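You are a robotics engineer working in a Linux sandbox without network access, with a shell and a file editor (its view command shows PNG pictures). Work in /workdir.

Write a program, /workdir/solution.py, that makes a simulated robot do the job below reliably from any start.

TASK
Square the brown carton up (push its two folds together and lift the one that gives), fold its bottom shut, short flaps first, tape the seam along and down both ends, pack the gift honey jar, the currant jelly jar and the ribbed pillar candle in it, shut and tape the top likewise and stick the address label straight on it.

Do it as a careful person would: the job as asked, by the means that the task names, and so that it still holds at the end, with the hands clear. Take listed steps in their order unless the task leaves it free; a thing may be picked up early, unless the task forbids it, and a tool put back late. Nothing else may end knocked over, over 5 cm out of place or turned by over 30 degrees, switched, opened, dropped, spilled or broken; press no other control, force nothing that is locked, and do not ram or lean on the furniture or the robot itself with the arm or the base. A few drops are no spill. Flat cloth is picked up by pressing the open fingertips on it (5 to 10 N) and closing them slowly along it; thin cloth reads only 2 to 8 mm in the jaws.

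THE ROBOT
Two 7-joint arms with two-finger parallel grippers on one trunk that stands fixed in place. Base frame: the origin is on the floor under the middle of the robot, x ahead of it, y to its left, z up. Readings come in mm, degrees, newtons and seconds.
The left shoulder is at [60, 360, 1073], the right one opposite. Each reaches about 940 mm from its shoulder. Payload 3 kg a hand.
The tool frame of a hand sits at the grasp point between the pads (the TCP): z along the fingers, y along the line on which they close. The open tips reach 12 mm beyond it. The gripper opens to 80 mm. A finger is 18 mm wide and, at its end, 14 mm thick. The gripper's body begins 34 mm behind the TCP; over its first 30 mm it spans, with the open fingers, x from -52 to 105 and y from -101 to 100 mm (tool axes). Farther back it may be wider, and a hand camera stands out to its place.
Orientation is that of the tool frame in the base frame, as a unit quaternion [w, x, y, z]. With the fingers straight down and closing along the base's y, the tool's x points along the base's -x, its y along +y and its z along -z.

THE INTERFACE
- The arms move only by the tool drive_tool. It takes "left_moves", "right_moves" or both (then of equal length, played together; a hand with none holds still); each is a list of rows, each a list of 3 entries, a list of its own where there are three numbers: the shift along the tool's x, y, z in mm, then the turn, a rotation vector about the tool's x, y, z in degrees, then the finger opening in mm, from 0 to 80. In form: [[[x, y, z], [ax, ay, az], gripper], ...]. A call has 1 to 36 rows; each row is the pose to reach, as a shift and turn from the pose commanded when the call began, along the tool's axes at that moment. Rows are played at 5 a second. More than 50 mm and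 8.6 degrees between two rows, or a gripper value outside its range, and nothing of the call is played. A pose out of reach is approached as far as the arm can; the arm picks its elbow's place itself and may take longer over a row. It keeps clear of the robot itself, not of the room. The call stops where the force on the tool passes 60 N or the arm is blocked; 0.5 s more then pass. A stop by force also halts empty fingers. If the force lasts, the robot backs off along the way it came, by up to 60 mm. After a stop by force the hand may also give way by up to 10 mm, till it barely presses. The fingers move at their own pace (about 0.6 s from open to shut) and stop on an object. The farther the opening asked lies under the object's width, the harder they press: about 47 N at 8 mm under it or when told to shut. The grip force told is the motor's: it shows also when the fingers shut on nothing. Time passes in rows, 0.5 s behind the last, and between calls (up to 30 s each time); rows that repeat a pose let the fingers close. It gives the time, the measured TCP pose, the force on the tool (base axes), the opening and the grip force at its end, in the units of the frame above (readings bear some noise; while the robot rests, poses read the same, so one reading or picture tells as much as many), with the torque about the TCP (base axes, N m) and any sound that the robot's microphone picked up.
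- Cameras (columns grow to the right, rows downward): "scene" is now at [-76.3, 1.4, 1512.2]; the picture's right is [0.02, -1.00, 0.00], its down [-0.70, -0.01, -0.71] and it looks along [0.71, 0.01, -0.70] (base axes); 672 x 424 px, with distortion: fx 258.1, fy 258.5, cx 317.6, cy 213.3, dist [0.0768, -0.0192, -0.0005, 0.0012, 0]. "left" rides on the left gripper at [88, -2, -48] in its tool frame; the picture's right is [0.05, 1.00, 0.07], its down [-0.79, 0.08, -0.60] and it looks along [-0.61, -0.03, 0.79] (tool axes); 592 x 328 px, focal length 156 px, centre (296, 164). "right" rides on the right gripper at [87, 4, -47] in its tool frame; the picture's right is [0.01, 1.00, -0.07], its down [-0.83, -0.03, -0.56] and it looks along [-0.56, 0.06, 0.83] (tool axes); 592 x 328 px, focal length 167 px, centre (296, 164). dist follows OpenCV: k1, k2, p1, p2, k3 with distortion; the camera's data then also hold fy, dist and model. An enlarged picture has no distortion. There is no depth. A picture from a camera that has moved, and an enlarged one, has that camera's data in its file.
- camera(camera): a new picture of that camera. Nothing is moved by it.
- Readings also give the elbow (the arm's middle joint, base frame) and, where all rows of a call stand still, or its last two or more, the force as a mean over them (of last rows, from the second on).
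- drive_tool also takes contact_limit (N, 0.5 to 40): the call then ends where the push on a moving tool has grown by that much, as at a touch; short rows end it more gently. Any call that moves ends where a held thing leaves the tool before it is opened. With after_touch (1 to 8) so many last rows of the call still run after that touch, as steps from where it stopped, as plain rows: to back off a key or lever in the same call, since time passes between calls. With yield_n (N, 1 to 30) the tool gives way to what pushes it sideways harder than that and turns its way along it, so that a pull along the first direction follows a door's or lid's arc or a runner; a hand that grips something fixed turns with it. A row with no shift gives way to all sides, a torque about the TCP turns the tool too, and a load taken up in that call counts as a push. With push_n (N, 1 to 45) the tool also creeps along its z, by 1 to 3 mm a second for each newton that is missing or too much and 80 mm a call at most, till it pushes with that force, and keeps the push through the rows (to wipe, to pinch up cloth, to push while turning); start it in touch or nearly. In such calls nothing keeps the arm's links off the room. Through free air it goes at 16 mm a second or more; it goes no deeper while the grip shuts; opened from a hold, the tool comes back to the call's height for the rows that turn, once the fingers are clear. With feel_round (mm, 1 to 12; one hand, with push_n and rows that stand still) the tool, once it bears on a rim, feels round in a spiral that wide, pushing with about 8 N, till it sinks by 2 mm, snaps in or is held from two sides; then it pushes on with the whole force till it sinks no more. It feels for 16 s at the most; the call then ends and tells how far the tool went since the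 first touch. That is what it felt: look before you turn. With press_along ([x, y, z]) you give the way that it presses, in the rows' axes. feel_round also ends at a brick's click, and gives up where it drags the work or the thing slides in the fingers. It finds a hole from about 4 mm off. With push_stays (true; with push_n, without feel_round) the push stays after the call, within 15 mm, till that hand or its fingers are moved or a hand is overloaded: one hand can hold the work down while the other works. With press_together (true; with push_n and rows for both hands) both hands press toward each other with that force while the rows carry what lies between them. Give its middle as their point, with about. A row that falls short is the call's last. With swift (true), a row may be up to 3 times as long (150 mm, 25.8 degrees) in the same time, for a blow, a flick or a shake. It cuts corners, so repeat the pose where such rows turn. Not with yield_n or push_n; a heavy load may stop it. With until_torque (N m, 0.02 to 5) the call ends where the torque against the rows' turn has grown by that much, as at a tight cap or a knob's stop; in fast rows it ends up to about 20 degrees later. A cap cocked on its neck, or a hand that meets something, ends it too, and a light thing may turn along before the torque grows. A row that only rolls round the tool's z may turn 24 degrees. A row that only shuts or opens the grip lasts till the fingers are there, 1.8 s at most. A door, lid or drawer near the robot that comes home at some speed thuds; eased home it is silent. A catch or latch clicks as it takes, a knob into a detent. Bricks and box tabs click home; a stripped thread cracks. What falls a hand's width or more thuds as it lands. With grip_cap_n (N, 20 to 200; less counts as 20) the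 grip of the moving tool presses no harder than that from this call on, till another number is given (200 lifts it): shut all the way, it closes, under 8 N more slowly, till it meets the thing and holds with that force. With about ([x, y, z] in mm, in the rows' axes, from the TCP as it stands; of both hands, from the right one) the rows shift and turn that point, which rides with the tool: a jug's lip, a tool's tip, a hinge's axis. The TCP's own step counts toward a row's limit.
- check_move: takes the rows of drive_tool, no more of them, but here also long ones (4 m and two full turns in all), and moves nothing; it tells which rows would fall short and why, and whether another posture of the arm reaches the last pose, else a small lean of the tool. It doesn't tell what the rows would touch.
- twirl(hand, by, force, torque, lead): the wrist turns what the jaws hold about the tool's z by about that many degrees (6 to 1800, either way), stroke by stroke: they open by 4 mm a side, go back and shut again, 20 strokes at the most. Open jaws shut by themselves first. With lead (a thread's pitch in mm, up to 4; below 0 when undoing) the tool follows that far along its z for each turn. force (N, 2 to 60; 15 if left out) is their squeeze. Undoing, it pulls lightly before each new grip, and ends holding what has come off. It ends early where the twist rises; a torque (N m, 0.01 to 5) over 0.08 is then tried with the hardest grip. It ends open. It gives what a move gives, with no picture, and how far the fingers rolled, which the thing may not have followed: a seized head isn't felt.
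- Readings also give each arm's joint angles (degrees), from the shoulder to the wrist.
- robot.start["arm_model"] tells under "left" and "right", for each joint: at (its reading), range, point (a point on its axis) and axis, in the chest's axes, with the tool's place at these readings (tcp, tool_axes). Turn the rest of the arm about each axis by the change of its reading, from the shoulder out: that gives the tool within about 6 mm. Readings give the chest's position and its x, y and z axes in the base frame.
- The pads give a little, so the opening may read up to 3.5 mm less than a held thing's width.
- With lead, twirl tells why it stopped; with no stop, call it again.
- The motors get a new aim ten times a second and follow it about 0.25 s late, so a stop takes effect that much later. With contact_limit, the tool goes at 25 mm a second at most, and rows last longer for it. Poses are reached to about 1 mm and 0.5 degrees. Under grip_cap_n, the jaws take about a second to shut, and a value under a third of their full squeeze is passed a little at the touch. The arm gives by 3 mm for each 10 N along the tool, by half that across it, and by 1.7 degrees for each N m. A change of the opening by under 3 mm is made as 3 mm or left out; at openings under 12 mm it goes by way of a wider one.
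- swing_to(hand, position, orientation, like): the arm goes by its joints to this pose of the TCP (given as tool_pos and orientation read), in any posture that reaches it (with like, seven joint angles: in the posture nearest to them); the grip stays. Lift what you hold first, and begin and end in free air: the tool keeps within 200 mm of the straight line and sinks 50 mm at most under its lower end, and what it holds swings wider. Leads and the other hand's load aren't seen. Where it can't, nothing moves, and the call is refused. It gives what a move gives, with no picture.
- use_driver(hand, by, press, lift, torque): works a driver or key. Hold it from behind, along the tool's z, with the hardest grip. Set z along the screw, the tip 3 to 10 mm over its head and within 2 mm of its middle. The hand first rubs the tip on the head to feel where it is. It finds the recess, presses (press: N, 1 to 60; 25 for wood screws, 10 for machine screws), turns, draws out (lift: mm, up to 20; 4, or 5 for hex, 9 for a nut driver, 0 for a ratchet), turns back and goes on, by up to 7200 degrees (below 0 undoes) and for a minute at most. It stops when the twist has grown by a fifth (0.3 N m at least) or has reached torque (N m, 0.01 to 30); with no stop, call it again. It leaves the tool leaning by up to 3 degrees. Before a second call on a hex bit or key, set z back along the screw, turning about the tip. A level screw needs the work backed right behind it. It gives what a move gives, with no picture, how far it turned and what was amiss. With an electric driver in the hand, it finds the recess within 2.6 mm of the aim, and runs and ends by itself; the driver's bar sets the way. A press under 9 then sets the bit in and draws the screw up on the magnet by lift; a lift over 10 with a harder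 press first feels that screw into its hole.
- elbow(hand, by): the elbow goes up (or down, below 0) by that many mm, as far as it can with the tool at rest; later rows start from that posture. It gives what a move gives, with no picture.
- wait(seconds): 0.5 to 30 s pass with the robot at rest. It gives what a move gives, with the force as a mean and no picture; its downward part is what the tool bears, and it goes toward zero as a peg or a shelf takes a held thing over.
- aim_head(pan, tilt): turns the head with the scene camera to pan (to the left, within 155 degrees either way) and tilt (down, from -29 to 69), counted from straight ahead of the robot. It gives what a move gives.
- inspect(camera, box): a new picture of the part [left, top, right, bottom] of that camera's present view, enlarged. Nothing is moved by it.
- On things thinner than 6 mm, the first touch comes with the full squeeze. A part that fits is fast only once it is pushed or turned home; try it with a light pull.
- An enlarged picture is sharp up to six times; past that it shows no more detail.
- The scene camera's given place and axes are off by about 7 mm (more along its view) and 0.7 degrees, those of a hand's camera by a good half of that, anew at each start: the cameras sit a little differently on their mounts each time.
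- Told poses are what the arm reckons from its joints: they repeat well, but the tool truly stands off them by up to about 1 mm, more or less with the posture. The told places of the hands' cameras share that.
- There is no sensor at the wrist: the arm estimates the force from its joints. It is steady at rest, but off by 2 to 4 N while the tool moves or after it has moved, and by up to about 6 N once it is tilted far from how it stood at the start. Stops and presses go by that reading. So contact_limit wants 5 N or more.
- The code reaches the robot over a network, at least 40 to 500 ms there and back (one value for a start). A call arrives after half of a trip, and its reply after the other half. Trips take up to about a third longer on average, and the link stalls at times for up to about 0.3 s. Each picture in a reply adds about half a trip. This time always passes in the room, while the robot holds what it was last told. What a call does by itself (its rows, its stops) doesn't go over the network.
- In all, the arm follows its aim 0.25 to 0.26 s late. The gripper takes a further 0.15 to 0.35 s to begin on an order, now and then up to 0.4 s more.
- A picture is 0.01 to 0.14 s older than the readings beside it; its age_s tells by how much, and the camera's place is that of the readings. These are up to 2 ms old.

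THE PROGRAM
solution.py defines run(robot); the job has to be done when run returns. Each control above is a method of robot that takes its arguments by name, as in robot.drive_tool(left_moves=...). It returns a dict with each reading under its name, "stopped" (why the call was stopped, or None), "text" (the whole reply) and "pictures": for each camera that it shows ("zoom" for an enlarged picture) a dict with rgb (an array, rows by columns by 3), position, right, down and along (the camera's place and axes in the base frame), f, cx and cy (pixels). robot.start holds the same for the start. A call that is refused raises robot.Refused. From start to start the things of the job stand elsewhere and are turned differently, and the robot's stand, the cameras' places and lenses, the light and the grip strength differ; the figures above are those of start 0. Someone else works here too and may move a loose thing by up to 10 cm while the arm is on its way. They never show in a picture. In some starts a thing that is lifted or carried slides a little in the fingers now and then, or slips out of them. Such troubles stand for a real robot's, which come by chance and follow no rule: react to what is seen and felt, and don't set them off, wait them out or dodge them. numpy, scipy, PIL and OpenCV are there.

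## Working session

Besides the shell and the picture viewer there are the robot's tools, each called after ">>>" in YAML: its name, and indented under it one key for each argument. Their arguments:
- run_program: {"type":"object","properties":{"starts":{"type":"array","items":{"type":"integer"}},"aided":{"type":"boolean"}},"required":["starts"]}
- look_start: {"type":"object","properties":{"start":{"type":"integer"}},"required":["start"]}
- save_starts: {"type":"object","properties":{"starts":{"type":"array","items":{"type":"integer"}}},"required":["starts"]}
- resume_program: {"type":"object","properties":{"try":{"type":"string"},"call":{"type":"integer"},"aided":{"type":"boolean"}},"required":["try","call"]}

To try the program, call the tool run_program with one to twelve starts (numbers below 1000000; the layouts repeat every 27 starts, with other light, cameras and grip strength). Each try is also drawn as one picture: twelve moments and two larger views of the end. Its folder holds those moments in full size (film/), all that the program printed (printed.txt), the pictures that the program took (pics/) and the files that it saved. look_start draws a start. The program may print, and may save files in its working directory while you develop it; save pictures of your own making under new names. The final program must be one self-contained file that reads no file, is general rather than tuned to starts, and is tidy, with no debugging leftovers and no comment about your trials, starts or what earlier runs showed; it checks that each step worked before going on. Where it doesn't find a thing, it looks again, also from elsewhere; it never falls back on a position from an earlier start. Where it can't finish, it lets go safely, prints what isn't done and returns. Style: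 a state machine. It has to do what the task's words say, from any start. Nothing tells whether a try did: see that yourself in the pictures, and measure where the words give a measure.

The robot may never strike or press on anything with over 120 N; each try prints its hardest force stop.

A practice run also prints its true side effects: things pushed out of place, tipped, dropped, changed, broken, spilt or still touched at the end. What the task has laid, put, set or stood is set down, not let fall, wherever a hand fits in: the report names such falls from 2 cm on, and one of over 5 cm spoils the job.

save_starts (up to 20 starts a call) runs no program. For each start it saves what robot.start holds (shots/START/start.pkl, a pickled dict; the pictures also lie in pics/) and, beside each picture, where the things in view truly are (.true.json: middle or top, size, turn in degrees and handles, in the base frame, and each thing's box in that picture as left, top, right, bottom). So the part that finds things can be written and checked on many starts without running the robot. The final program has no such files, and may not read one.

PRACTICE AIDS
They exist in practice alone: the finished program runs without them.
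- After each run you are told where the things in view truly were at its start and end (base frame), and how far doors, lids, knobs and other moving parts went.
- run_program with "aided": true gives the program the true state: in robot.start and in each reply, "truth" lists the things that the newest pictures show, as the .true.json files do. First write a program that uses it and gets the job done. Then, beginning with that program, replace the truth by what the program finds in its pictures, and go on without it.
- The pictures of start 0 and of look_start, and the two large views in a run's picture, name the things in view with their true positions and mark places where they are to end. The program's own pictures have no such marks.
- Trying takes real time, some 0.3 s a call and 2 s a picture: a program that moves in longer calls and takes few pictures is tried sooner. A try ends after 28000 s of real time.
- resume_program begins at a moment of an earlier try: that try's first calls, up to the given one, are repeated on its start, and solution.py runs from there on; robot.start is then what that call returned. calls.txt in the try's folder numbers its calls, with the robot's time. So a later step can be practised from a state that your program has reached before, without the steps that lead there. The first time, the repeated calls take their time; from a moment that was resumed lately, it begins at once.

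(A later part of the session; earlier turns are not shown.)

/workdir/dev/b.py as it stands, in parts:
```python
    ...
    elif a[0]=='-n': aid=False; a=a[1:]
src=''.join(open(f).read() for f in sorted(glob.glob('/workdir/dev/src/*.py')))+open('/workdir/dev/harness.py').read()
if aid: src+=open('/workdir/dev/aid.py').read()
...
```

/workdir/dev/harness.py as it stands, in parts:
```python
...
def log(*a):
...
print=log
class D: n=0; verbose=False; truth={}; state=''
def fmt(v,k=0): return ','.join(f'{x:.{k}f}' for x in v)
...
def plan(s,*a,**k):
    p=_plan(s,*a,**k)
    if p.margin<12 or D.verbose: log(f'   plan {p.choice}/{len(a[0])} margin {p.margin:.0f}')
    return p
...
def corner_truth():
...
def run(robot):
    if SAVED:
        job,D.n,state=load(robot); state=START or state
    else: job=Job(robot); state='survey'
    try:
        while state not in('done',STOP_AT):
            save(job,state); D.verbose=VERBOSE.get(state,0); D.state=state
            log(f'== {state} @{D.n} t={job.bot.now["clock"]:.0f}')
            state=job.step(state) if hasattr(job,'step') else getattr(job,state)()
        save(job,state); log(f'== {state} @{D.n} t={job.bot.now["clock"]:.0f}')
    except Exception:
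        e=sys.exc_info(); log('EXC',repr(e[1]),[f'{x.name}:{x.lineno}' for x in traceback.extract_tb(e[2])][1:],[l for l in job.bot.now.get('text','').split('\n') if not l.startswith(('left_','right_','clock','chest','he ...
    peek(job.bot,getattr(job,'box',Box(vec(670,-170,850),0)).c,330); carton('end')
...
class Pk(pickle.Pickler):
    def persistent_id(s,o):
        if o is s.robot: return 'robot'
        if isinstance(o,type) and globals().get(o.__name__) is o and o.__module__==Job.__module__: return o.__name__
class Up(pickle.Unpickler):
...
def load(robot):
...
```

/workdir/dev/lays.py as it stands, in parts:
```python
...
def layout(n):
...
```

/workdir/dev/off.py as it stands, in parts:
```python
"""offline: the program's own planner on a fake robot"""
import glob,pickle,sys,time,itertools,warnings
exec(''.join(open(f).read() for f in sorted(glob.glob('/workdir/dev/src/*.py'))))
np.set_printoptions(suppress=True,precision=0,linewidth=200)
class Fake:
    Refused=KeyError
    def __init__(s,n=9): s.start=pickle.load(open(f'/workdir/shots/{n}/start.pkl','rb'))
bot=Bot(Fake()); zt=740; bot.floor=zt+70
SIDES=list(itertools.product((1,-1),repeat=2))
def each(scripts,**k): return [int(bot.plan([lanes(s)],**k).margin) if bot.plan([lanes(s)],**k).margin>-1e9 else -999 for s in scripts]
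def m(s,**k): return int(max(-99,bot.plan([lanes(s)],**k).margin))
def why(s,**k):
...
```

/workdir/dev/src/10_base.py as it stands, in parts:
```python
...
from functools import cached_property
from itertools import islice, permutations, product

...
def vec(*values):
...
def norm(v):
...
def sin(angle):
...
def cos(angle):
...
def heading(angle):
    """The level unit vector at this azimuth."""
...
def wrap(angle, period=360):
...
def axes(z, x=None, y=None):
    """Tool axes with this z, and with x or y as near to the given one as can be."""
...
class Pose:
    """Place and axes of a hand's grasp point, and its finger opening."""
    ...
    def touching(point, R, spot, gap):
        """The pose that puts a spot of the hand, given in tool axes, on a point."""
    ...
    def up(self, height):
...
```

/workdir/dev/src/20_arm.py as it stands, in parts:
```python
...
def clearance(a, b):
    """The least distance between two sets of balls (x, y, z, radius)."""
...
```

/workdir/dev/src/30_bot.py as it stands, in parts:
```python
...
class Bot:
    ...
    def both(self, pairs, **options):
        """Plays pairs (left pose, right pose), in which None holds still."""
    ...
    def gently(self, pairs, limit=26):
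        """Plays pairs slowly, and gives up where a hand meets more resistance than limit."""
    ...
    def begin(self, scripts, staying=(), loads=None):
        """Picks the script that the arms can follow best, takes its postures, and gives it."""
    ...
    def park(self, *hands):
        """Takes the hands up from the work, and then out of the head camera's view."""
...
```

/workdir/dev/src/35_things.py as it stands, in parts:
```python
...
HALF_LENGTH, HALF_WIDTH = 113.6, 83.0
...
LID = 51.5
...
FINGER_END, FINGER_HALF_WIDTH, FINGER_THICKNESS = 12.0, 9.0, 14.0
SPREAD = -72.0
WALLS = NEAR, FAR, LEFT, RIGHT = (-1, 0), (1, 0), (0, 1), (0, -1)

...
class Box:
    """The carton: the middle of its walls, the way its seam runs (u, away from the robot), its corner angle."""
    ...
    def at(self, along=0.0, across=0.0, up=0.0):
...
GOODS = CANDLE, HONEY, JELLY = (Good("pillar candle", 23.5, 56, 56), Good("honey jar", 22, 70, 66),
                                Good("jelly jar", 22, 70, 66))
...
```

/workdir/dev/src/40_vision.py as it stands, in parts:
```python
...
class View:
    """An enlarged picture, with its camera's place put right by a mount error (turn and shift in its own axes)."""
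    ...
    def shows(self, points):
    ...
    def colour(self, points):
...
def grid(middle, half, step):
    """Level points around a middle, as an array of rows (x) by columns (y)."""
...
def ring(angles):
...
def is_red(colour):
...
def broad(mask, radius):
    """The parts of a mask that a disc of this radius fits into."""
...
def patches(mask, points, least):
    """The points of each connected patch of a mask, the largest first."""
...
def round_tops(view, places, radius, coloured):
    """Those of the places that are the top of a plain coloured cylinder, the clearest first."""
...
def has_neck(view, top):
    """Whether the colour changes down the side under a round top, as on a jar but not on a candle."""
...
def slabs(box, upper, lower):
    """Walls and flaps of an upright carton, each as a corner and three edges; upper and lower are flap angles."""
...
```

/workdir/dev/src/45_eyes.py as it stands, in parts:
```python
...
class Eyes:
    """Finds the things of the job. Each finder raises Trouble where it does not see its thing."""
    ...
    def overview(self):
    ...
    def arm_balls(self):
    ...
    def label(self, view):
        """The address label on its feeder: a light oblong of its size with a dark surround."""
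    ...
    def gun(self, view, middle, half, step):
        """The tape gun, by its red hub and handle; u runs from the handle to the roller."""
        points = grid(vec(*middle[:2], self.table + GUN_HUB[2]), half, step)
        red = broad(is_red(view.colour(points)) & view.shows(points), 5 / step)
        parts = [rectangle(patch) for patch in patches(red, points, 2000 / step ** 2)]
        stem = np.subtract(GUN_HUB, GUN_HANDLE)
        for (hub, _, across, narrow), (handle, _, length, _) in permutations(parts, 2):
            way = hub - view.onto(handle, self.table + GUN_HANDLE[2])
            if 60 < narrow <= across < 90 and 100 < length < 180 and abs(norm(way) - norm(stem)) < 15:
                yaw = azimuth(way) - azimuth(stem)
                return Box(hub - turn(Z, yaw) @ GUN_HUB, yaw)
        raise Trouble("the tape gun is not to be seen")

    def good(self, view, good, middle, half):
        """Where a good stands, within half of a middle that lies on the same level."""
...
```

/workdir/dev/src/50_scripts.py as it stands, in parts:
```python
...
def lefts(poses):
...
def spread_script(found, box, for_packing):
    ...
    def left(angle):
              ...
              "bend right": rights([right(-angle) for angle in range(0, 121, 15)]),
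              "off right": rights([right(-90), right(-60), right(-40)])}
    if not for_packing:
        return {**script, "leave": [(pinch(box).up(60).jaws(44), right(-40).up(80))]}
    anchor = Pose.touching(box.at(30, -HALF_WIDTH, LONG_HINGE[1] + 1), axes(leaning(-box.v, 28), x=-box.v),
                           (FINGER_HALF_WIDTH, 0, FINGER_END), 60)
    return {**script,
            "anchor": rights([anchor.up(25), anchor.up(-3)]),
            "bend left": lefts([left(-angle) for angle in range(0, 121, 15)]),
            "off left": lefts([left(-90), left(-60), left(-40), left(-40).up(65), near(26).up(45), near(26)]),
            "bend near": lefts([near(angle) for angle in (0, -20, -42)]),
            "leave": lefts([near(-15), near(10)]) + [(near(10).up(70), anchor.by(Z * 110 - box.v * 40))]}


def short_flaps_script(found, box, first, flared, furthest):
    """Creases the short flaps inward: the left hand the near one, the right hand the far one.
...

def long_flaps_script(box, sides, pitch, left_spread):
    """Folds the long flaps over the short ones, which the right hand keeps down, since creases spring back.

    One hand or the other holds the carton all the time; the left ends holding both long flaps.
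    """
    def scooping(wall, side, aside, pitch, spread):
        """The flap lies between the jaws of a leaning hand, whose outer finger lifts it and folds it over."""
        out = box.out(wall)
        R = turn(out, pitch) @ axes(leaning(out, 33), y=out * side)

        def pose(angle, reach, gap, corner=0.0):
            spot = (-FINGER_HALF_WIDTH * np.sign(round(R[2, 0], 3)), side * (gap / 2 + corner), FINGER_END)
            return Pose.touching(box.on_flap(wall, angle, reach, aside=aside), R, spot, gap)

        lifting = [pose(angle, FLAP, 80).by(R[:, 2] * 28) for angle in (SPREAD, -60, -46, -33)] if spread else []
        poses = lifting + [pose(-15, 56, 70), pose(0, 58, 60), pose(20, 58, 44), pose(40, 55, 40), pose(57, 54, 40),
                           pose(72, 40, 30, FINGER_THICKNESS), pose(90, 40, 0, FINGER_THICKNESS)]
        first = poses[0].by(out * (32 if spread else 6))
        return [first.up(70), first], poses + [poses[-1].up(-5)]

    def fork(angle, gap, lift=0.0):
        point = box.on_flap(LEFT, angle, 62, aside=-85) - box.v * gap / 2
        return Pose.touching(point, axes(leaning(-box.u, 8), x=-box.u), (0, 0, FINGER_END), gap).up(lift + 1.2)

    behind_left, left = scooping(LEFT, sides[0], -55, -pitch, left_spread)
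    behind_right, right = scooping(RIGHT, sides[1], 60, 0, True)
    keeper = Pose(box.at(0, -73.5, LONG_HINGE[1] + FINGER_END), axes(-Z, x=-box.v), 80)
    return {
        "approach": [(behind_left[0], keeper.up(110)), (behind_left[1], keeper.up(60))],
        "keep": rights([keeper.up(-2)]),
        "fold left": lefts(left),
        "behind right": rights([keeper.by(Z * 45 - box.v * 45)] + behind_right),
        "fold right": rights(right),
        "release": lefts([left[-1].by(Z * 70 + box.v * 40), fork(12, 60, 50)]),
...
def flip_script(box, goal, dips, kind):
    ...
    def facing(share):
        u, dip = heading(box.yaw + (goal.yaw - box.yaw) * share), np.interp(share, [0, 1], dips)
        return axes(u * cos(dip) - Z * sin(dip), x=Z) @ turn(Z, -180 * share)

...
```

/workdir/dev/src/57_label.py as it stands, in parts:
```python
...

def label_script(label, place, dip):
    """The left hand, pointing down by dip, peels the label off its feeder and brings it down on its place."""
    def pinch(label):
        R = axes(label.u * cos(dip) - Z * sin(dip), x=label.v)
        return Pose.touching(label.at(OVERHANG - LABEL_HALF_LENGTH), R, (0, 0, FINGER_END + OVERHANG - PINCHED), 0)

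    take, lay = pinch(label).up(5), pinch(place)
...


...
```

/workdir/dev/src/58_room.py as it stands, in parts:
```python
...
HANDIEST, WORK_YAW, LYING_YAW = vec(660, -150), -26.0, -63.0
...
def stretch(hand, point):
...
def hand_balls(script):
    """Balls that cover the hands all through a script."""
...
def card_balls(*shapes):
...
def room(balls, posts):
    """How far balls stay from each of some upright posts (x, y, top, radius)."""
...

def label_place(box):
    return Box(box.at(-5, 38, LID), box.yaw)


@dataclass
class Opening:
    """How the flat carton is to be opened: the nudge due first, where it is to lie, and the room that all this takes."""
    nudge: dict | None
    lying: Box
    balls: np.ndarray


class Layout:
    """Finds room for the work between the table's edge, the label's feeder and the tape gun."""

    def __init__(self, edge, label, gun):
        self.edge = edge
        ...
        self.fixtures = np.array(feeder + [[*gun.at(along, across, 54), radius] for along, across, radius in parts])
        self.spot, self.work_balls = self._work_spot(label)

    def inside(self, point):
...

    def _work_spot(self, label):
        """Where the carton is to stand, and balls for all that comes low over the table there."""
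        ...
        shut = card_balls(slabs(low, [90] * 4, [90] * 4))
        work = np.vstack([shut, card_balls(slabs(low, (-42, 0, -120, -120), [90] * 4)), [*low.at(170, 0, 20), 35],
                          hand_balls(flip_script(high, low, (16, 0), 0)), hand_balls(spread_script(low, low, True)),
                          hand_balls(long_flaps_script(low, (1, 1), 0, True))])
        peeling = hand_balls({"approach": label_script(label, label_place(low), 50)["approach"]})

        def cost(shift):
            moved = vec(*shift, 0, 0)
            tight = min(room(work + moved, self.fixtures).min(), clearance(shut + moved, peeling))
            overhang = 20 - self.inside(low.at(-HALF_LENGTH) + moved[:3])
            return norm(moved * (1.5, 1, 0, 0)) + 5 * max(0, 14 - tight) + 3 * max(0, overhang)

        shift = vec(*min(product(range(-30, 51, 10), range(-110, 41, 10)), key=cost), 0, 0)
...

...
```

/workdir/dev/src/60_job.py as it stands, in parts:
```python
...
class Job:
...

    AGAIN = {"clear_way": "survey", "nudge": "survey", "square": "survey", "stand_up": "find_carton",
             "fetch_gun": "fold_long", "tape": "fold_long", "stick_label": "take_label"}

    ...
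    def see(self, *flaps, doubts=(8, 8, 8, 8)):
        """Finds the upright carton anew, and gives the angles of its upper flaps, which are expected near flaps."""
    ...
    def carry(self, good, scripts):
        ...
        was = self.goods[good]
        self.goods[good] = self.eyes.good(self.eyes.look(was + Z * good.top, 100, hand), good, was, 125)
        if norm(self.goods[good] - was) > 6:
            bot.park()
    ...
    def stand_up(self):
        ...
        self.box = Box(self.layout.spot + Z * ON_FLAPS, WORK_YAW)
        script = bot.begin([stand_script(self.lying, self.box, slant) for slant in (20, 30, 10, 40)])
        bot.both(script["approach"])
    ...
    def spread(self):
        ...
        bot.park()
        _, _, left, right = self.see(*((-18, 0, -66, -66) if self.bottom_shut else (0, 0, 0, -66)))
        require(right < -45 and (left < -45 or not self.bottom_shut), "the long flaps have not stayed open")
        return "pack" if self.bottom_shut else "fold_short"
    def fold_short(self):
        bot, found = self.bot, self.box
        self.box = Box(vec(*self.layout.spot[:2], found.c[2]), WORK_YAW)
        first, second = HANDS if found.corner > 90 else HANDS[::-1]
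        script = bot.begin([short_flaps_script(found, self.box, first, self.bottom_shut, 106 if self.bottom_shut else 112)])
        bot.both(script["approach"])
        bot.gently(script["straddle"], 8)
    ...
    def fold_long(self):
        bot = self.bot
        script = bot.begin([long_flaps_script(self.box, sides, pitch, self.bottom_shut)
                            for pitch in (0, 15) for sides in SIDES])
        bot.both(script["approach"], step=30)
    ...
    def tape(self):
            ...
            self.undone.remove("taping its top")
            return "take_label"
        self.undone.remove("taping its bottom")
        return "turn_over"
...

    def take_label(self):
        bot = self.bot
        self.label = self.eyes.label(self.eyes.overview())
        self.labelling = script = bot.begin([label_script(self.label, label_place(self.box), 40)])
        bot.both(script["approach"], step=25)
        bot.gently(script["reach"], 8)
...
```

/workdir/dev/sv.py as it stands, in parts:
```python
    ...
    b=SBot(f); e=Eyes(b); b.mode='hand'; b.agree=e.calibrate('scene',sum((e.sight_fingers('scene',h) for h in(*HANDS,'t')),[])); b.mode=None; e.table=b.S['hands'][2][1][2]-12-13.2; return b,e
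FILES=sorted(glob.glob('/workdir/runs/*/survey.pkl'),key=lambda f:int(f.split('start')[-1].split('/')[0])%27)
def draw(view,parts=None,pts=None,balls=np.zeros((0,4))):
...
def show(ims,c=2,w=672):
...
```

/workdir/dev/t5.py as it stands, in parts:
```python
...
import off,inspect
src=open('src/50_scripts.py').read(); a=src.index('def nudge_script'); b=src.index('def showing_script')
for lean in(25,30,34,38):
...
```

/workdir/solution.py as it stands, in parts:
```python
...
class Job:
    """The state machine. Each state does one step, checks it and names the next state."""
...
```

```bash
cd /workdir/dev; python - <<'EOF'
def ed(p,*prs):
    p='src/'+p; s=open(p).read()
    for a,b in zip(prs[::2],prs[1::2]):
        assert a in s,a
        s=s.replace(a,b)
    open(p,'w').write(s)
open('ed.py','w').write('''import glob
def ed(p,*prs):
    p=glob.glob(f'/workdir/dev/src/{p}*')[0] if p[0].isdigit() else p; s=open(p).read()
    for a,b in zip(prs[::2],prs[1::2]):
        if isinstance(a,tuple): i=s.index(a[0]); j=s.index(a[1],i) if a[1] else len(s); s=s[:i]+b+s[j:]
        else:
            assert a in s,a
            s=s.replace(a,b)
    open(p,'w').write(s)
''')
ed('50_scripts.py','else 38','else 28',
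'lefts([left(-angle) for angle in range(0, 121, 15)])','lefts([left(-angle) for angle in np.linspace(0, 100, 8)])',
'lefts([left(-90), left(-60), left(-40), left(-40).up(65)','lefts([left(-80), left(-55), left(-35), left(-35).up(65)',
'def long_flaps_script(box, sides, pitch, left_spread):','def long_flaps_script(box, flaps, sides, pitch):',
'''for angle in (SPREAD, -60, -46, -33)] if spread else []''','''for angle in np.linspace(spread - 5, -33, 4) if spread < -28]''',
'(32 if spread else 6)','(32 if lifting else 6)','-pitch, left_spread)','-pitch, flaps[2])','60, 0, True)','60, 0, flaps[3])')
ed('35_things.py','SPREAD = -72.0\n','')
ed('57_label.py','def label_script(label, place, dip):\n    """The left hand, pointing down by dip, peels','''def label_place(box):
    return Box(box.at(-5, 38, LID), box.yaw)


def shove_script(box, travel):
    """The open left hand pushes the shut carton to the right by its left wall."""
    def fingers(travel):
        return Pose.touching(box.at(0, HALF_WIDTH - travel, LID - 28), axes(-Z, x=box.v), (-FINGER_HALF_WIDTH, 0, FINGER_END), 80)

    return {"approach": lefts([fingers(-12).up(60)]),
            "push": lefts([fingers(-12), fingers(travel)]),
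            "leave": lefts([fingers(travel - 10), fingers(travel - 10).up(70)])}


def label_script(label, place):
    """The left hand, pointing down and ahead, peels''','cos(dip) - Z * sin(dip)','cos(40) - Z * sin(40)')
ed('58_room.py','''def label_place(box):
    return Box(box.at(-5, 38, LID), box.yaw)


''','','(-42, 0, -120, -120)','(-42, 0, -100, -120)','long_flaps_script(low, (1, 1), 0, True)','long_flaps_script(low, (0, 0, -55, -70), (1, 1), 0)',
'''        peeling = hand_balls({"approach": label_script(label, label_place(low), 50)["approach"]})
''','','''            tight = min(room(work + moved, self.fixtures).min(), clearance(shut + moved, peeling))
            overhang = 20 - self.inside(low.at(-HALF_LENGTH) + moved[:3])
            return norm(moved * (1.5, 1, 0, 0)) + 5 * max(0, 14 - tight) + 3 * max(0, overhang)
''','''            c = low.c + moved[:3]
            faults = (4 - room(work + moved, self.fixtures).min(), 22 - room(shut + moved, self.fixtures).min(),
                      stretch("left", c) - 822, stretch("right", c) - 665, (122 - self.inside(c)) / 2)
            return norm(moved * (1.5, 1, 0, 0)) + 5 * np.maximum(faults, 0).sum()
''','self._work_spot(label)','self._work_spot()','def _work_spot(self, label)','def _work_spot(self)')
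ed('60_job.py','(-18, 0, -66, -66)','(-18, 0, -54, -66)','left < -45 or','left < -40 or','long_flaps_script(self.box, sides, pitch, self.bottom_shut)\n                            for','long_flaps_script(self.box, self.flaps, sides, pitch) for',
'(20, 30, 10, 40)','(20, 30, 12)',
'''        self.box = Box(vec(*self.layout.spot[:2], found.c[2]), WORK_YAW)
        first''','''        goals = [Box(vec(*self.layout.spot[:2], found.c[2]), WORK_YAW + more) for more in (0, -4)]
        first''','''        script = bot.begin([short_flaps_script(found, self.box, first, self.bottom_shut, 106 if self.bottom_shut else 112)])
''','''        scripts = [short_flaps_script(found, goal, first, self.bottom_shut, 106 if self.bottom_shut else 112) for goal in goals]
        script = bot.begin(scripts)
        self.box = goals[scripts.index(script)]
''','''    def take_label(self):
        bot = self.bot
        self.label = self.eyes.label(self.eyes.overview())
        self.labelling = script = bot.begin([label_script(self.label, label_place(self.box), 40)])
''','''    def make_room(self):
        """Pushes the parcel aside if it stands where the hand has to go for the label."""
        bot, box = self.bot, self.box
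        self.label = self.eyes.label(self.eyes.overview())
        script = label_script(self.label, label_place(box))
        hand = hand_balls({part: script[part] for part in ("approach", "reach")})
        travel = next(travel for travel in count(0, 10)
                      if clearance(card_balls(slabs(replace(box, c=box.at(0, -travel)), [90] * 4, [90] * 4)), hand) > 12)
        if travel == 0:
            return "take_label"
        script = bot.begin([shove_script(box, travel + 10)])
        bot.both(script["approach"])
        bot.gently(script["push"], 16)
        bot.both(script["leave"], step=20)
        bot.park()
        self.box = replace(box, c=box.at(0, -travel - 10))
        self.see()
        return "make_room"

    def take_label(self):
        bot = self.bot
        self.labelling = script = bot.begin([label_script(self.label, label_place(self.box))])
''','''            return "take_label"
        self.undone''','''            return "make_room"
        self.undone''','"stick_label": "take_label"','"take_label": "make_room", "stick_label": "make_room"')
ed('10_base.py','import islice','import count, islice')
EOF
grep -n "count" src/20_arm.py src/30_bot.py src/40_vision.py src/55_tape.py | wc -l; sed -i 's/import count, islice/import islice/' src/10_base.py; sed -i 's/for travel in count(0, 10)/for travel in range(0, 500, 10)/' src/60_job.py
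OMP_NUM_THREADS=1 python lays.py | sed 's/gun [^ ]* //; s/flat //; s/ st\[.*//'
```

```text
15
0 772,-215,-96 spot [ 680. -140.] in119 rm6 move1 | F(60, 60)#0 m12 y-79 | sq#0 m15 688,-219,-63
1 719,-215,-92 spot [ 660. -150.] in151 rm8 move2 | F(60, 60)#0 m16 y-75 | sq#0 m13 636,-225,-63
2 696,-253,-98 spot [ 660. -150.] in153 rm21 move2 | R(60, 90)#0 m22 y-72 | sq#0 m20 653,-166,-63
3 680,-237,-79 spot [ 660. -150.] in127 rm14 move2 | sq#0 m14 680,-237,-63
4 705,-211,-73 spot [ 660. -150.] in132 rm6 move1 | F(0, 30)#0 m11 y-73 | sq#0 m13 676,-219,-63
5 770,-205,-103 spot [ 660. -150.] in117 rm18 move1 | F(60, 90)#0 m14 y-77 | sq#0 m16 645,-205,-63
6 717,-391,-71 spot [ 670. -180.] in113 rm11 move2 | R(0, 60)#4 m22 y-71 | R(30, 60)#0 m22 y-62 | sq#0 m13 663,-284,-63
7 686,-233,-86 spot [ 670. -150.] in116 rm42 move2 | F(0, 60)#0 m20 y-86 | sq#0 m13 661,-237,-63
8 731,-160,-109 spot [ 680. -150.] in122 rm36 move2 | F(30, 60)#0 m16 y-100 | sq#0 m22 661,-141,-63
9 688,-39,-86 spot [ 690. -150.] in110 rm70 move1 | sq#0 m22 688,-119,-63
10 751,-97,-85 spot [ 680. -140.] in118 rm62 move1 | F(0, 90)#2 m7 y-85 | sq#0 m22 661,-105,-63
11 670,-158,-75 spot [ 660. -150.] in122 rm84 move2 | sq#0 m21 670,-158,-63
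12 628,-262,-63 spot [ 650. -160.] in138 rm7 move1 | sq#0 m14 628,-262,-63
13 725,-316,-97 spot [ 660. -190.] in134 rm6 move2 | F(30, 90)#0 m17 y-84 | R(-60, 30)#0 m22 y-93 | sq#0 m13 628,-285,-63
14 738,-308,-87 spot [ 670. -190.] in102 rm10 move1 | R(60, 90)#0 m19 y-61 | sq#0 m13 679,-231,-63
15 647,-114,-91 spot [ 660. -150.] in153 rm85 move1 | sq#0 m22 647,-114,-63
16 732,-230,-116 spot [ 660. -150.] in124 rm12 move1 | F(60, 60)#0 m17 y-99 | sq#0 m19 652,-205,-63
17 725,-113,-81 spot [ 690. -150.] in87 rm86 move2 | F(0, 30)#0 m19 y-81 | sq#0 m20 696,-158,-63
18 665,-23,-82 spot [ 670. -150.] in125 rm62 move0 | sq#0 m22 665,-63,-63
19 751,-225,-84 spot [ 660. -150.] in133 rm6 move2 | F(30, 60)#0 m18 y-75 | sq#0 m12 680,-237,-63
```

```bash
cd /workdir/dev; mv x.py bak/x_survey.py; cp aid.py bak/aid_062.py; cat > aid.py <<'EOF'
def true_upright(guess,flaps,bottom):
    T=D.truth; th=corner_truth()
    if 'brown carton inside' in T: c=T['brown carton inside']; p=vec(*c['top'])
    else: c=T['brown carton']; p=min((vec(*c['centre'])+k*81.5*heading(c['yaw']+90) for k in(1,-1)),key=lambda q:norm(q-guess.c))
    p=p+heading(c['yaw'])*163*cos(th)/2; p[2]=guess.c[2]
    names=[f'brown carton {w} {"bottom" if bottom else "top"} flap' for w in(('left','right','back','front') if bottom else('left','right','front','back'))]
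    return Box(p,guess.yaw+wrap(c['yaw']-guess.yaw,180),th if bottom else 180-th),vec(*[T[n]['now'] if n in T else np.nan for n in names]),c['tilt']
def cmp(name,s,a,r):
    T=D.truth
    if name=='lying_carton':
        c=T['brown carton inside']; t=Box(Box(vec(*c['top']),c['yaw']).at(0,42,-83),c['yaw'],corner_truth())
        return f'{fmt(t.c[:2])},{t.yaw:.0f},{t.corner:.0f}'+(f' e {fmt(r.c-t.c)},{r.yaw-t.yaw:.0f},{r.corner-t.corner:.0f}' if r else ''),None
    if name=='upright_carton':
        t,f,tilt=true_upright(a[0],a[1],a[0].c[2]>s.table+100); bad=not r or norm(r[0].c-t.c)>7 or abs(r[0].yaw-t.yaw)>3 or np.nanmax(np.r_[0,abs(r[1]-f)])>12
        return f'{fmt(t.c[:2])},{t.yaw:.0f},{t.corner:.0f} [{fmt(f)}]'+(f' tilt {tilt}' if 3<abs(tilt)<177 else '')+(f' e {fmt((r[0].c-t.c)[:2])},{r[0].yaw-t.yaw:.0f},{r[0].corner-t.corner:.0f} [{fmt(np.where(np.isnan(f),r[1],r[1]-f))}]' if r else ''),bad and not 10<abs(tilt)<170 and (t,np.where(np.isnan(f),a[1],f))
    if name=='good':
        t=next(t for k,t in T.items() if a[1].name in k); p=vec(*t['centre'][:2],a[2][2])
        return f'{a[1].name[:3]} '+(f'e {fmt((r-p)[:2])}' if r is not None else str(t['centre'])+str(t['tilt'])),None
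    t=T['address label' if name=='label' else 'red tape gun']
    return f'e {fmt((r.c-t["centre"])[:2])},{wrap(r.yaw-t["yaw"],90):.0f}',None
_fit=fit_slabs
def fit_slabs(*a):
    r=_fit(*a); D.fit=r[1]; return r
_look=Eyes.look
def look(s,*a,**k):
    v=_look(s,*a,**k); D.views.append(v); return v
Eyes.look=look; D.views=[]; D.fit=0
def packv(v): return dict(v.picture,rgb=cv2.imencode('.png',v.picture['rgb'])[1],axes=v.axes,eye=v.eye)
def plain(x): return ('V',packv(x)) if isinstance(x,View) else ('B',x.c,x.yaw,x.corner) if isinstance(x,Box) else ('G',x.name) if isinstance(x,Good) else x
def watch(name):
    f=getattr(Eyes,name)
    def g(s,*a,**k):
        D.views=[]; r=err=sub=None; D.fit=0
        try: r=f(s,*a,**k)
        except Trouble as e: err=e
        try: txt,sub=cmp(name,s,a,r)
        except Exception as e: b=r[0] if isinstance(r,tuple) else r; txt=f'? {fmt(b.c[:2])},{b.yaw:.0f},{b.corner:.0f}' if isinstance(b,Box) else '?'; txt+=f' [{fmt(r[1])}]' if isinstance(r,tuple) else ''
        log(f'   {name[:4]} {txt}'+(f' fit {D.fit:.2f}' if D.fit else '')+(' FAIL' if err else '')+(f' SUBST@{D.n}' if sub else ''))
        pickle.dump(dict(name=name,args=[plain(x) for x in a],views=[packv(v) for v in D.views],table=s.table,balls=s.arm_balls(),truth=D.truth),open(f'see_{D.n:04d}_{name}_{a[1].name[:3] if name=="good" else ""}.pkl','wb'))
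        if sub: return sub
        if err: raise err
        return r
    setattr(Eyes,name,g)
for _n in('lying_carton','upright_carton','label','gun','good'): watch(_n)
_cal=Eyes.calibrate
def calibrate(s,cam,si):
    r=_cal(s,cam,si); log('   cal',cam,r,len(si),fmt(s.mounts[cam],1)); return r
Eyes.calibrate=calibrate
EOF
python - <<'EOF'
from ed import ed
ed('harness.py',"job=Job(robot); state='survey'","job=Job(robot); state='prepare'","('done',STOP_AT)","('end',STOP_AT)",
"if isinstance(o,type) and","if isinstance(o,Good): return {CANDLE:'CANDLE',HONEY:'HONEY',JELLY:'JELLY'}[o]\n        if isinstance(o,type) and",
"if p.margin<12 or D.verbose","if p.margin<4 or D.verbose")
EOF
python b.py -s fold_long; df -h /workdir | tail -1
```

```text
/dev/vda        252G  1.9G   80G   3% /
```

>>> run_program:
  starts: [1,3,7,8]
  aided: true

```text
start 1: the program ran to its end; ended at 295 s after 139 calls; force stops 0; side effects: none; picture: runs/069_start1/film.png
truly, at the start (base frame, mm): brown carton middle [719.0, -215.0, 745.0], turned -92.0 degrees; gift honey jar middle [610.0, 0.0, 779.0], turned -150.0 degrees; brown carton inside top [677.0, -214.0, 827.0], turned -92.0 degrees; currant jelly jar middle [874.0, 180.0, 779.0], turned -144.0 degrees; ribbed pillar candle middle [697.0, 44.0, 774.0], turned -92.0 degrees; address label middle [831.0, 14.0, 819.0], turned -125.0 degrees; parcel string ball middle [766.0, 198.0, 774.0], turned -38.0 degrees; brown carton back bottom flap middle [626.0, -372.0, 755.0], turned to 0.0 degrees (shut 90.0, open 0.0); brown carton back wall middle [715.0, -375.0, 755.0], turned to 178.0 degrees (shut 90.0, open 0.0); label feeder middle [852.0, -1.0, 781.0], turned -125.0 degrees; brown carton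 front bottom flap middle [630.0, -212.0, 745.0], turned to 0.0 degrees (shut 90.0, open 0.0); brown carton left bottom flap middle [635.0, -182.0, 752.0], turned to 0.0 degrees (shut 90.0, open 0.0); brown carton back top flap middle [804.0, -377.0, 755.0], turned to 0.0 degrees (shut 90.0, open 0.0); brown carton left wall middle [720.0, -185.0, 752.0], turned to 2.0 degrees (shut 90.0, open 0.0); red tape gun middle [704.0, -648.0, 773.0], turned -39.0 degrees; brown carton front top flap middle [808.0, -217.0, 745.0], turned to 0.0 degrees (shut 90.0, open 0.0)
truly, at the end (base frame, mm): brown carton middle [620.0, -220.0, 873.0], turned -28.0 degrees; gift honey jar middle [595.0, 143.0, 779.0], turned -151.0 degrees; brown carton inside top [658.0, -148.0, 915.0], turned -28.0 degrees; currant jelly jar middle [874.0, 180.0, 779.0], turned -144.0 degrees; ribbed pillar candle middle [697.0, 94.0, 774.0], turned -90.0 degrees; address label middle [831.0, 14.0, 819.0], turned -125.0 degrees
truly, parts that move: brown carton back bottom flap turns from 90 (shut) to 0 (open) degrees: 0 at the start, -3 to 0.3 on the way, -0.2 at the end; brown carton back wall turns from 90 (shut) to 0 (open) degrees: 178 at the start, 45 to 178 on the way, 92 at the end; brown carton front bottom flap turns from 90 (shut) to 0 (open) degrees: 0 at the start, -134.9 to 0 on the way, -70.8 at the end; brown carton left bottom flap turns from 90 (shut) to 0 (open) degrees: 0 at the start, -0.5 to 114.4 on the way, 59.5 at the end; brown carton back top flap turns from 90 (shut) to 0 (open) degrees: 0 at the start, 0 to 0.8 on the way, 0.6 at the end; brown carton left wall turns from 90 (shut) to 0 (open) degrees: 2 at the start, 2 to 135 on the way, 88 at the end; brown carton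 front top flap turns from 90 (shut) to 0 (open) degrees: 0 at the start, 0 to 1.2 on the way, 1.2 at the end; brown carton left top flap turns from 90 (shut) to 0 (open) degrees: 0 at the start, 0 to 0.4 on the way, 0.4 at the end

start 3: the program ran to its end; ended at 37 s after 34 calls; force stops 0; side effects: none; picture: runs/069_start3/film.png
truly, at the start (base frame, mm): brown carton middle [680.0, -236.0, 741.0], turned -79.0 degrees; gift honey jar middle [690.0, -37.0, 774.0], turned 170.0 degrees; brown carton inside top [639.0, -245.0, 823.0], turned -79.0 degrees; currant jelly jar middle [639.0, 101.0, 774.0], turned -45.0 degrees; ribbed pillar candle middle [598.0, 13.0, 769.0], turned 45.0 degrees; address label middle [861.0, -31.0, 815.0], turned -98.0 degrees; brown carton left bottom flap middle [591.0, -224.0, 748.0], turned to 0.0 degrees (shut 90.0, open 0.0); brown carton front bottom flap middle [593.0, -254.0, 741.0], turned to 0.0 degrees (shut 90.0, open 0.0); brown carton back bottom flap middle [625.0, -411.0, 751.0], turned to 0.0 degrees (shut 90.0, open 0.0); brown carton left wall middle [674.0, -207.0, 748.0], turned to 2.0 degrees (shut 90.0, open 0.0); brown carton back wall middle [712.0, -393.0, 751.0], turned to 178.0 degrees (shut 90.0, open 0.0)
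truly, at the end (base frame, mm): brown carton middle [680.0, -236.0, 741.0], turned -79.0 degrees; gift honey jar middle [690.0, -37.0, 774.0], turned 170.0 degrees; brown carton inside top [639.0, -245.0, 823.0], turned -79.0 degrees; currant jelly jar middle [639.0, 101.0, 774.0], turned -45.0 degrees; ribbed pillar candle middle [598.0, 13.0, 769.0], turned 45.0 degrees; address label middle [861.0, -31.0, 815.0], turned -98.0 degrees
truly, parts that move: brown carton left bottom flap turns from 90 (shut) to 0 (open) degrees: 0 at the start, 0 to 0 on the way, 0 at the end; brown carton front bottom flap turns from 90 (shut) to 0 (open) degrees: 0 at the start, 0 to 0 on the way, 0 at the end; brown carton back bottom flap turns from 90 (shut) to 0 (open) degrees: 0 at the start, 0 to 0 on the way, 0 at the end; brown carton left wall turns from 90 (shut) to 0 (open) degrees: 2 at the start, 2 to 2 on the way, 2 at the end; brown carton back wall turns from 90 (shut) to 0 (open) degrees: 178 at the start, 178 to 178 on the way, 178 at the end; brown carton back top flap turns from 90 (shut) to 0 (open) degrees: 0 at the start, 0 to 0 on the way, 0 at the end; brown carton front top flap turns from 90 (shut) to 0 (open) degrees: 0 at the start, 0 to 0 on the way, 0 at the end; brown carton left top flap turns from 90 (shut) to 0 (open) degrees: 0 at the start, 0 to 0 on the way, 0 at the end

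start 7: the program ran to its end; ended at 301 s after 159 calls; force stops 0; side effects: none; picture: runs/069_start7/film.png
truly, at the start (base frame, mm): gift honey jar middle [621.0, -4.0, 783.0], turned 41.0 degrees; brown carton inside top [644.0, -236.0, 832.0], turned -86.0 degrees; currant jelly jar middle [726.0, -41.0, 783.0], turned -114.0 degrees; ribbed pillar candle middle [714.0, 130.0, 778.0], turned -4.0 degrees; address label middle [861.0, 44.0, 823.0], turned -103.0 degrees; brown carton back bottom flap middle [608.0, -399.0, 759.0], turned to 0.0 degrees (shut 90.0, open 0.0); brown carton back wall middle [696.0, -393.0, 759.0], turned to 178.0 degrees (shut 90.0, open 0.0); brown carton front bottom flap middle [598.0, -239.0, 750.0], turned to 0.0 degrees (shut 90.0, open 0.0); brown carton left bottom flap middle [600.0, -209.0, 757.0], turned to 0.0 degrees (shut 90.0, open 0.0); brown carton right bottom flap middle [614.0, -429.0, 753.0], turned to -0.0 degrees (shut 90.0, open 0.0); brown carton left wall middle [684.0, -204.0, 757.0], turned to 2.0 degrees (shut 90.0, open 0.0); brown carton back top flap middle [785.0, -387.0, 759.0], turned to 0.0 degrees (shut 90.0, open 0.0); brown carton front top flap middle [775.0, -228.0, 750.0], turned to 0.0 degrees (shut 90.0, open 0.0); brown carton left top flap middle [769.0, -198.0, 757.0], turned to 0.0 degrees (shut 90.0, open 0.0); red tape gun middle [716.0, -586.0, 777.0], turned 40.0 degrees
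truly, at the end (base frame, mm): brown carton middle [621.0, -220.0, 877.0], turned -29.0 degrees; gift honey jar middle [637.0, 223.0, 783.0], turned 42.0 degrees; brown carton inside top [661.0, -148.0, 919.0], turned -29.0 degrees; currant jelly jar middle [632.0, 308.0, 783.0], turned -115.0 degrees; ribbed pillar candle middle [714.0, 130.0, 778.0], turned -4.0 degrees; address label middle [861.0, 44.0, 823.0], turned -103.0 degrees
truly, parts that move: brown carton back bottom flap turns from 90 (shut) to 0 (open) degrees: 0 at the start, -3 to 0.4 on the way, -0.1 at the end; brown carton back wall turns from 90 (shut) to 0 (open) degrees: 178 at the start, 45 to 178 on the way, 91.9 at the end; brown carton front bottom flap turns from 90 (shut) to 0 (open) degrees: 0 at the start, -135.3 to 0.1 on the way, -71.2 at the end; brown carton left bottom flap turns from 90 (shut) to 0 (open) degrees: 0 at the start, -1 to 114 on the way, 58.9 at the end; brown carton right bottom flap turns from 90 (shut) to 0 (open) degrees: -0 at the start, -0 to 110.8 on the way, 57.1 at the end; brown carton left wall turns from 90 (shut) to 0 (open) degrees: 2 at the start, 2 to 135 on the way, 88.1 at the end; brown carton back top flap turns from 90 (shut) to 0 (open) degrees: 0 at the start, 0 to 2 on the way, 0.9 at the end; brown carton front top flap turns from 90 (shut) to 0 (open) degrees: 0 at the start, -0.1 to 1.6 on the way, 1.6 at the end

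start 8: the program ran to its end; ended at 43 s after 34 calls; force stops 0; side effects: none; picture: runs/069_start8/film.png
truly, at the start (base frame, mm): gift honey jar middle [812.0, 178.0, 784.0], turned 29.0 degrees; brown carton inside top [691.0, -146.0, 832.0], turned -109.0 degrees; currant jelly jar middle [626.0, 36.0, 784.0], turned -145.0 degrees; ribbed pillar candle middle [718.0, 15.0, 779.0], turned 138.0 degrees; address label middle [864.0, 39.0, 824.0], turned -96.0 degrees; brown carton back bottom flap middle [594.0, -281.0, 760.0], turned to 0.0 degrees (shut 90.0, open 0.0); parcel string ball middle [877.0, 343.0, 779.0], turned -80.0 degrees; brown carton right bottom flap middle [587.0, -311.0, 753.0], turned to -0.0 degrees (shut 90.0, open 0.0); brown carton front bottom flap middle [646.0, -130.0, 750.0], turned to 0.0 degrees (shut 90.0, open 0.0); brown carton back wall middle [678.0, -310.0, 760.0], turned to 178.0 degrees (shut 90.0, open 0.0); brown carton left bottom flap middle [660.0, -103.0, 757.0], turned to 0.0 degrees (shut 90.0, open 0.0); label feeder middle [889.0, 37.0, 786.0], turned -96.0 degrees; brown carton left wall middle [740.0, -131.0, 757.0], turned to 2.0 degrees (shut 90.0, open 0.0)
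truly, at the end (base frame, mm): brown carton middle [730.0, -160.0, 750.0], turned -109.0 degrees; gift honey jar middle [812.0, 178.0, 784.0], turned 29.0 degrees; brown carton inside top [691.0, -146.0, 832.0], turned -109.0 degrees; currant jelly jar middle [626.0, 36.0, 784.0], turned -145.0 degrees; ribbed pillar candle middle [718.0, 15.0, 779.0], turned 138.0 degrees; address label middle [864.0, 39.0, 824.0], turned -96.0 degrees
truly, parts that move: brown carton back bottom flap turns from 90 (shut) to 0 (open) degrees: 0 at the start, 0 to 0 on the way, 0 at the end; brown carton right bottom flap turns from 90 (shut) to 0 (open) degrees: -0 at the start, -0 to -0 on the way, -0 at the end; brown carton front bottom flap turns from 90 (shut) to 0 (open) degrees: 0 at the start, 0 to 0 on the way, 0 at the end; brown carton back wall turns from 90 (shut) to 0 (open) degrees: 178 at the start, 178 to 178 on the way, 178 at the end; brown carton left bottom flap turns from 90 (shut) to 0 (open) degrees: 0 at the start, 0 to 0 on the way, 0 at the end; brown carton left wall turns from 90 (shut) to 0 (open) degrees: 2 at the start, 2 to 2 on the way, 2 at the end; brown carton back top flap turns from 90 (shut) to 0 (open) degrees: 0 at the start, 0 to 0 on the way, 0 at the end; brown carton front top flap turns from 90 (shut) to 0 (open) degrees: 0 at the start, 0 to 0 on the way, 0 at the end
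```

```bash
cd /workdir; cat runs/069_start1/log.txt | tr '\n' ';' | tr -s ' '; echo; echo; cat runs/069_start7/log.txt | grep -v '   good\|labe\| gun' | tr '\n' ';' | tr -s ' '; echo; for n in 3 8; do echo; head -14 runs/069_start$n/log.txt | tr '\n' ';' | tr -s ' '; done
```

```text
== prepare @0 t=0; cal scene 6 7 0.7,0.1,0.1,-14.2,1.8,20.4; cal left 2 2 -0.0,-0.3,-0.8,-0.5,0.2,1.6; cal right 2 2 0.0,-0.0,-0.2,2.1,0.6,5.6;== feel_table @13 t=18;== survey @20 t=35; lyin 719,-215,-92,88 e 0,-2,-0,-0,-86 fit 0.48; labe e -1,-3,-1; gun ? 703,-650,-40,90; good pil e 2,-2; good hon e 0,-1; good jel e -2,-6;== clear_way @24 t=35; good hon e 1,-2; good pil e 2,-2; good hon e 1,-2; good jel e -2,-6;== survey @39 t=66; lyin 719,-215,-92,88 e 0,-2,-0,-0,-86 fit 0.48; labe e -0,-3,-1; gun ? 703,-650,-40,90; good pil e 2,-2; good hon e 1,-2; good jel e -2,-6;== clear_way @43 t=66; good pil e -0,-1; good pil e 2,-2; good hon e 1,-2; good jel e -2,-6;== survey @51 t=83; lyin 719,-215,-92,88 e 0,-2,-0,-0,-86 fit 0.48; labe e -1,-3,-1; gun ? 703,-650,-40,90; good pil e 2,-2; good hon e 1,-2; good jel e -2,-6;== nudge @55 t=83; lyin 719,-215,-92,2 e 0,-2,-0,-0,0 fit 0.47;== survey @63 t=112; lyin 640,-219,-79,88 e -0,-1,-0,-0,-86 fit 0.45; labe e -0,-3,-1; gun ? 703,-650,-40,90; good pil e 2,-2; good hon e 2,-2; good jel e -2,-6;== square @67 t=112; lyin 640,-219,-79,2 e -0,-1,-0,-0,0 fit 0.43; lyin 644,-229,-63,88 e 1,-1,-0,-1,-4 fit 0.45;== stand_up @85 t=160; upri ? 655,-144,-27,83 [-2,4,1,-1] fit 0.51;== spread @97 t=188; upri ? 653,-148,-20,81 [-2,1,-0,-70] fit 0.59;== fold_short @116 t=234; upri ? 659,-149,-29,88 [61,57,-0,-68] fit 0.51;== fold_long @137 t=294; end ('620,-220,873', -28.0, 90) ('658,-148,915', -28.0);

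== prepare @0 t=0; cal scene 8 8 -0.7,-0.6,0.2,-1.7,1.8,13.2; cal left 2 2 -0.1,0.0,0.2,-2.4,4.8,-4.1; cal right 2 2 0.0,-0.0,-0.1,1.3,-0.8,-0.3;== feel_table @13 t=14;== survey @20 t=29; lyin 686,-233,-86,88 e 1,-1,-1,-0,-86 fit 0.47;== clear_way @24 t=29;Trouble in clear_way: the honey jar is not to be seen;== survey @31 t=44; lyin 686,-233,-86,88 e 1,-2,-1,-0,-86 fit 0.46;== clear_way @35 t=44;== survey @50 t=73; lyin 686,-233,-86,88 e 1,-1,-1,-0,-86 fit 0.48;== clear_way @54 t=73;== survey @70 t=108; lyin 686,-233,-86,88 e 1,-2,-1,-0,-86 fit 0.46;== nudge @74 t=108; lyin 686,-233,-86,2 e 1,-2,-1,-0,0 fit 0.48;== survey @82 t=134; lyin 634,-231,-89,88 e 1,-1,-1,-0,-86 fit 0.49;== square @86 t=134; lyin 634,-231,-89,2 e 1,-1,-1,-0,0 fit 0.47; lyin 640,-244,-63,88 e 1,-0,-1,-0,-6 fit 0.54;== stand_up @104 t=177; upri ? 649,-143,-26,83 [-1,0,-1,-0] fit 0.59;== spread @116 t=203; upri ? 656,-149,-19,80 [-1,0,-0,-73] fit 0.59;== fold_short @135 t=244; upri ? 662,-149,-29,88 [59,57,-1,-70] fit 0.56;== fold_long @157 t=300; end ('621,-220,877', -29.0, 90) ('661,-148,919', -29.0);

== prepare @0 t=0; cal scene 8 8 -0.1,-0.4,-0.1,-9.3,3.7,10.0; cal left 1 1 -0.0,-0.1,0.1,-3.9,2.4,3.7; cal right 2 2 0.0,0.5,0.6,5.4,-2.4,2.4;== feel_table @13 t=14;== survey @20 t=29; lyin 680,-237,-79,88 e -0,-0,-1,1,-86 fit 0.50; labe e -1,-1,1; gun ? FAIL;Trouble in survey: the tape gun is not to be seen;== survey @24 t=32; lyin 680,-237,-79,88 e -0,0,-1,0,-86 fit 0.51; labe e -1,-1,0; gun ? FAIL;
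== prepare @0 t=0; cal scene 8 8 -0.0,0.5,0.3,-6.7,3.5,4.4; cal left 2 2 -0.0,-0.0,-0.1,0.1,0.8,-2.5; cal right 2 2 -0.0,0.0,0.1,-1.1,1.7,1.2;== feel_table @13 t=17;== survey @20 t=33; lyin 731,-160,-109,88 e -1,0,0,-0,-86 fit 0.53; labe e -3,0,1; gun ? FAIL;Trouble in survey: the tape gun is not to be seen;== survey @24 t=36; lyin 731,-160,-109,88 e -1,0,0,-0,-86 fit 0.52; labe e -3,0,1; gun ? FAIL;
```

```bash
cd /workdir/dev; cat > rp.py <<'EOF'
"""replay of recorded finder calls"""
from sv import *
def mkview(P):
    v=View(dict(P,rgb=cv2.imdecode(P['rgb'],1)),np.zeros(6)); v.axes=P['axes']; v.eye=P['eye']; return v
def unplain(x):
    if isinstance(x,tuple) and len(x) and isinstance(x[0],str): return mkview(x[1]) if x[0]=='V' else Box(*x[1:]) if x[0]=='B' else next(g for g in GOODS if g.name==x[1])
    return x
class Rec:
    def __init__(s,f):
        s.f=f; d=pickle.load(open(f,'rb')); s.name=d['name']; s.args=[unplain(x) for x in d['args']]; s.views=[mkview(v) for v in d['views']]; s.T=d['truth']; s.balls=d['balls']
        s.e=e=Eyes.__new__(Eyes); e.table=d['table']; e.arm_balls=lambda:s.balls; s.view=next((x for x in s.args if isinstance(x,View)),None) or s.views[0]; s.tag=f.split('runs/')[1].replace('_start','/').replace('see_','')[:-4]
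    def __call__(s,*a):
        it=iter(s.views+s.views[-1:]*50); s.e.look=lambda *a,**k:next(it)
        try: return getattr(s.e,s.name)(*(a or s.args))
        except Trouble: return None
def recs(pat): return [Rec(f) for f in sorted(glob.glob('/workdir/runs/'+pat+'*.pkl'))]
EOF
cat > t5.py <<'EOF'
from rp import *
ims=[]
for r in [recs('069_start3/see*gun')[0],recs('069_start8/see*gun')[0]]:
    v=r.view; pts=grid(vec(*BENCH[:2],r.e.table+53),BENCH_HALF,2.5); red=broad(is_red(v.colour(pts))&v.shows(pts),2); P=patches(red,pts,200)
    print([(np.round(q[0][:2]),round(q[2]),round(q[3])) for q in map(rectangle,P)]); ims.append(v.picture['rgb'][80:292,336:])
r=recs('069_start7/see_002[5-9]*good')[0]; ims.append(draw(r.view,pts=r.args[2]+Z*70+ring(range(0,360,20))*22)); print(r.tag,[(t-r.args[2],has_neck(r.view,t)) for t in round_tops(r.view,grid(r.args[2]+Z*70,50,1.5),22,is_yellow)])
show(ims,3,500)
EOF
rm /tmp/m.png; python t5.py
```

```text
[(array([ 789., -710.]), 63, 59), (array([642., 101.]), 68, 44), (array([ 657., -630.]), 138, 22)]
[(array([ 616., -580.]), 131, 48), (array([616.,  36.]), 92, 42), (array([ 754., -585.]), 65, 53)]
069/7/0028_good_hon [(array([ 1. , -0.5, 70. ]), np.False_)]
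```

View /tmp/m.png

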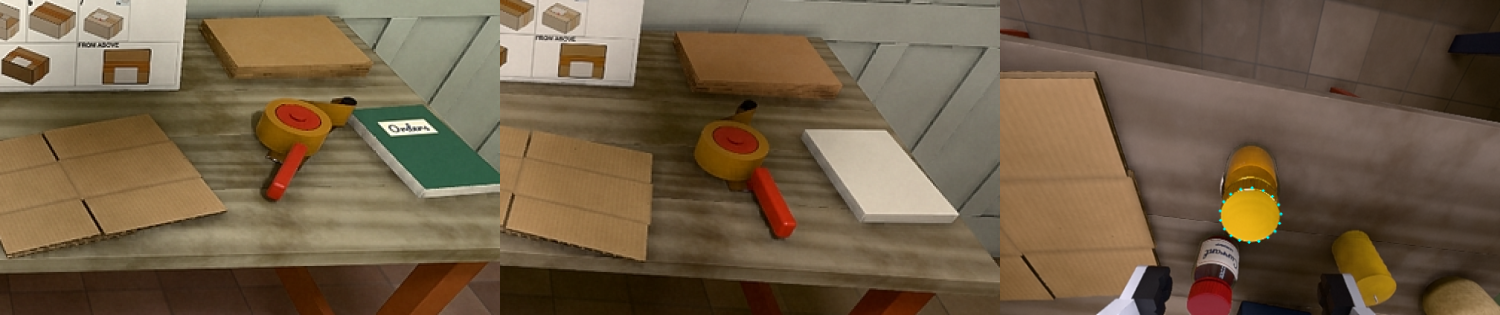

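```bash
cd /workdir/dev; python - <<'EOF'
from ed import ed
ed('45','60 < narrow','42 < narrow','2000 / step','1500 / step')
ed('60','''        self.goods[good] = self.eyes.good(self.eyes.look(was + Z * good.top, 100, hand), good, was, 125)
''','''        view = self.eyes.look(was + Z * good.top, 100, hand)
        try:
            self.goods[good] = self.eyes.good(view, good, was, 12)
        except Trouble:
            self.goods[good] = self.eyes.good(view, good, was, 125)
''')
ed('aid.py',"        log(f'   {name[:4]} {txt}'","        small=' e ' in ' '+txt and name!='upright_carton' and max(abs(float(x)) for x in txt.split('e ')[-1].split(',')[:4])<4 and not (name[0:2]=='ly' and r.corner>9)\n        if not small and not (name=='gun' and D.state=='survey' and r): log(f'   {name[:4]} {txt}'")
ed('harness.py',"""log(f'== {state} @{D.n} t={job.bot.now["clock"]:.0f}')
            state""","""log(f'={state}@{D.n}')
            state""")
EOF
cat > lg.sh <<'EOF'
#!/bin/bash
# lg.sh RUN [from-pattern]
for d in $(ls -d /workdir/runs/$(printf %03d $1)_* | sort -V); do echo "## ${d##*start}: $(sed -n "/${2:-=survey}/,\$p" $d/log.txt | grep -v '^=survey' | cut -c1-${3:-170} | tr '\n' ';' | tr -s ' ' | sed 's/-0\([],; ]\)/0\1/g; s/fit 0//g; s/upri //g')"; done
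EOF
chmod +x lg.sh; python b.py
```

```text
(no output)
```

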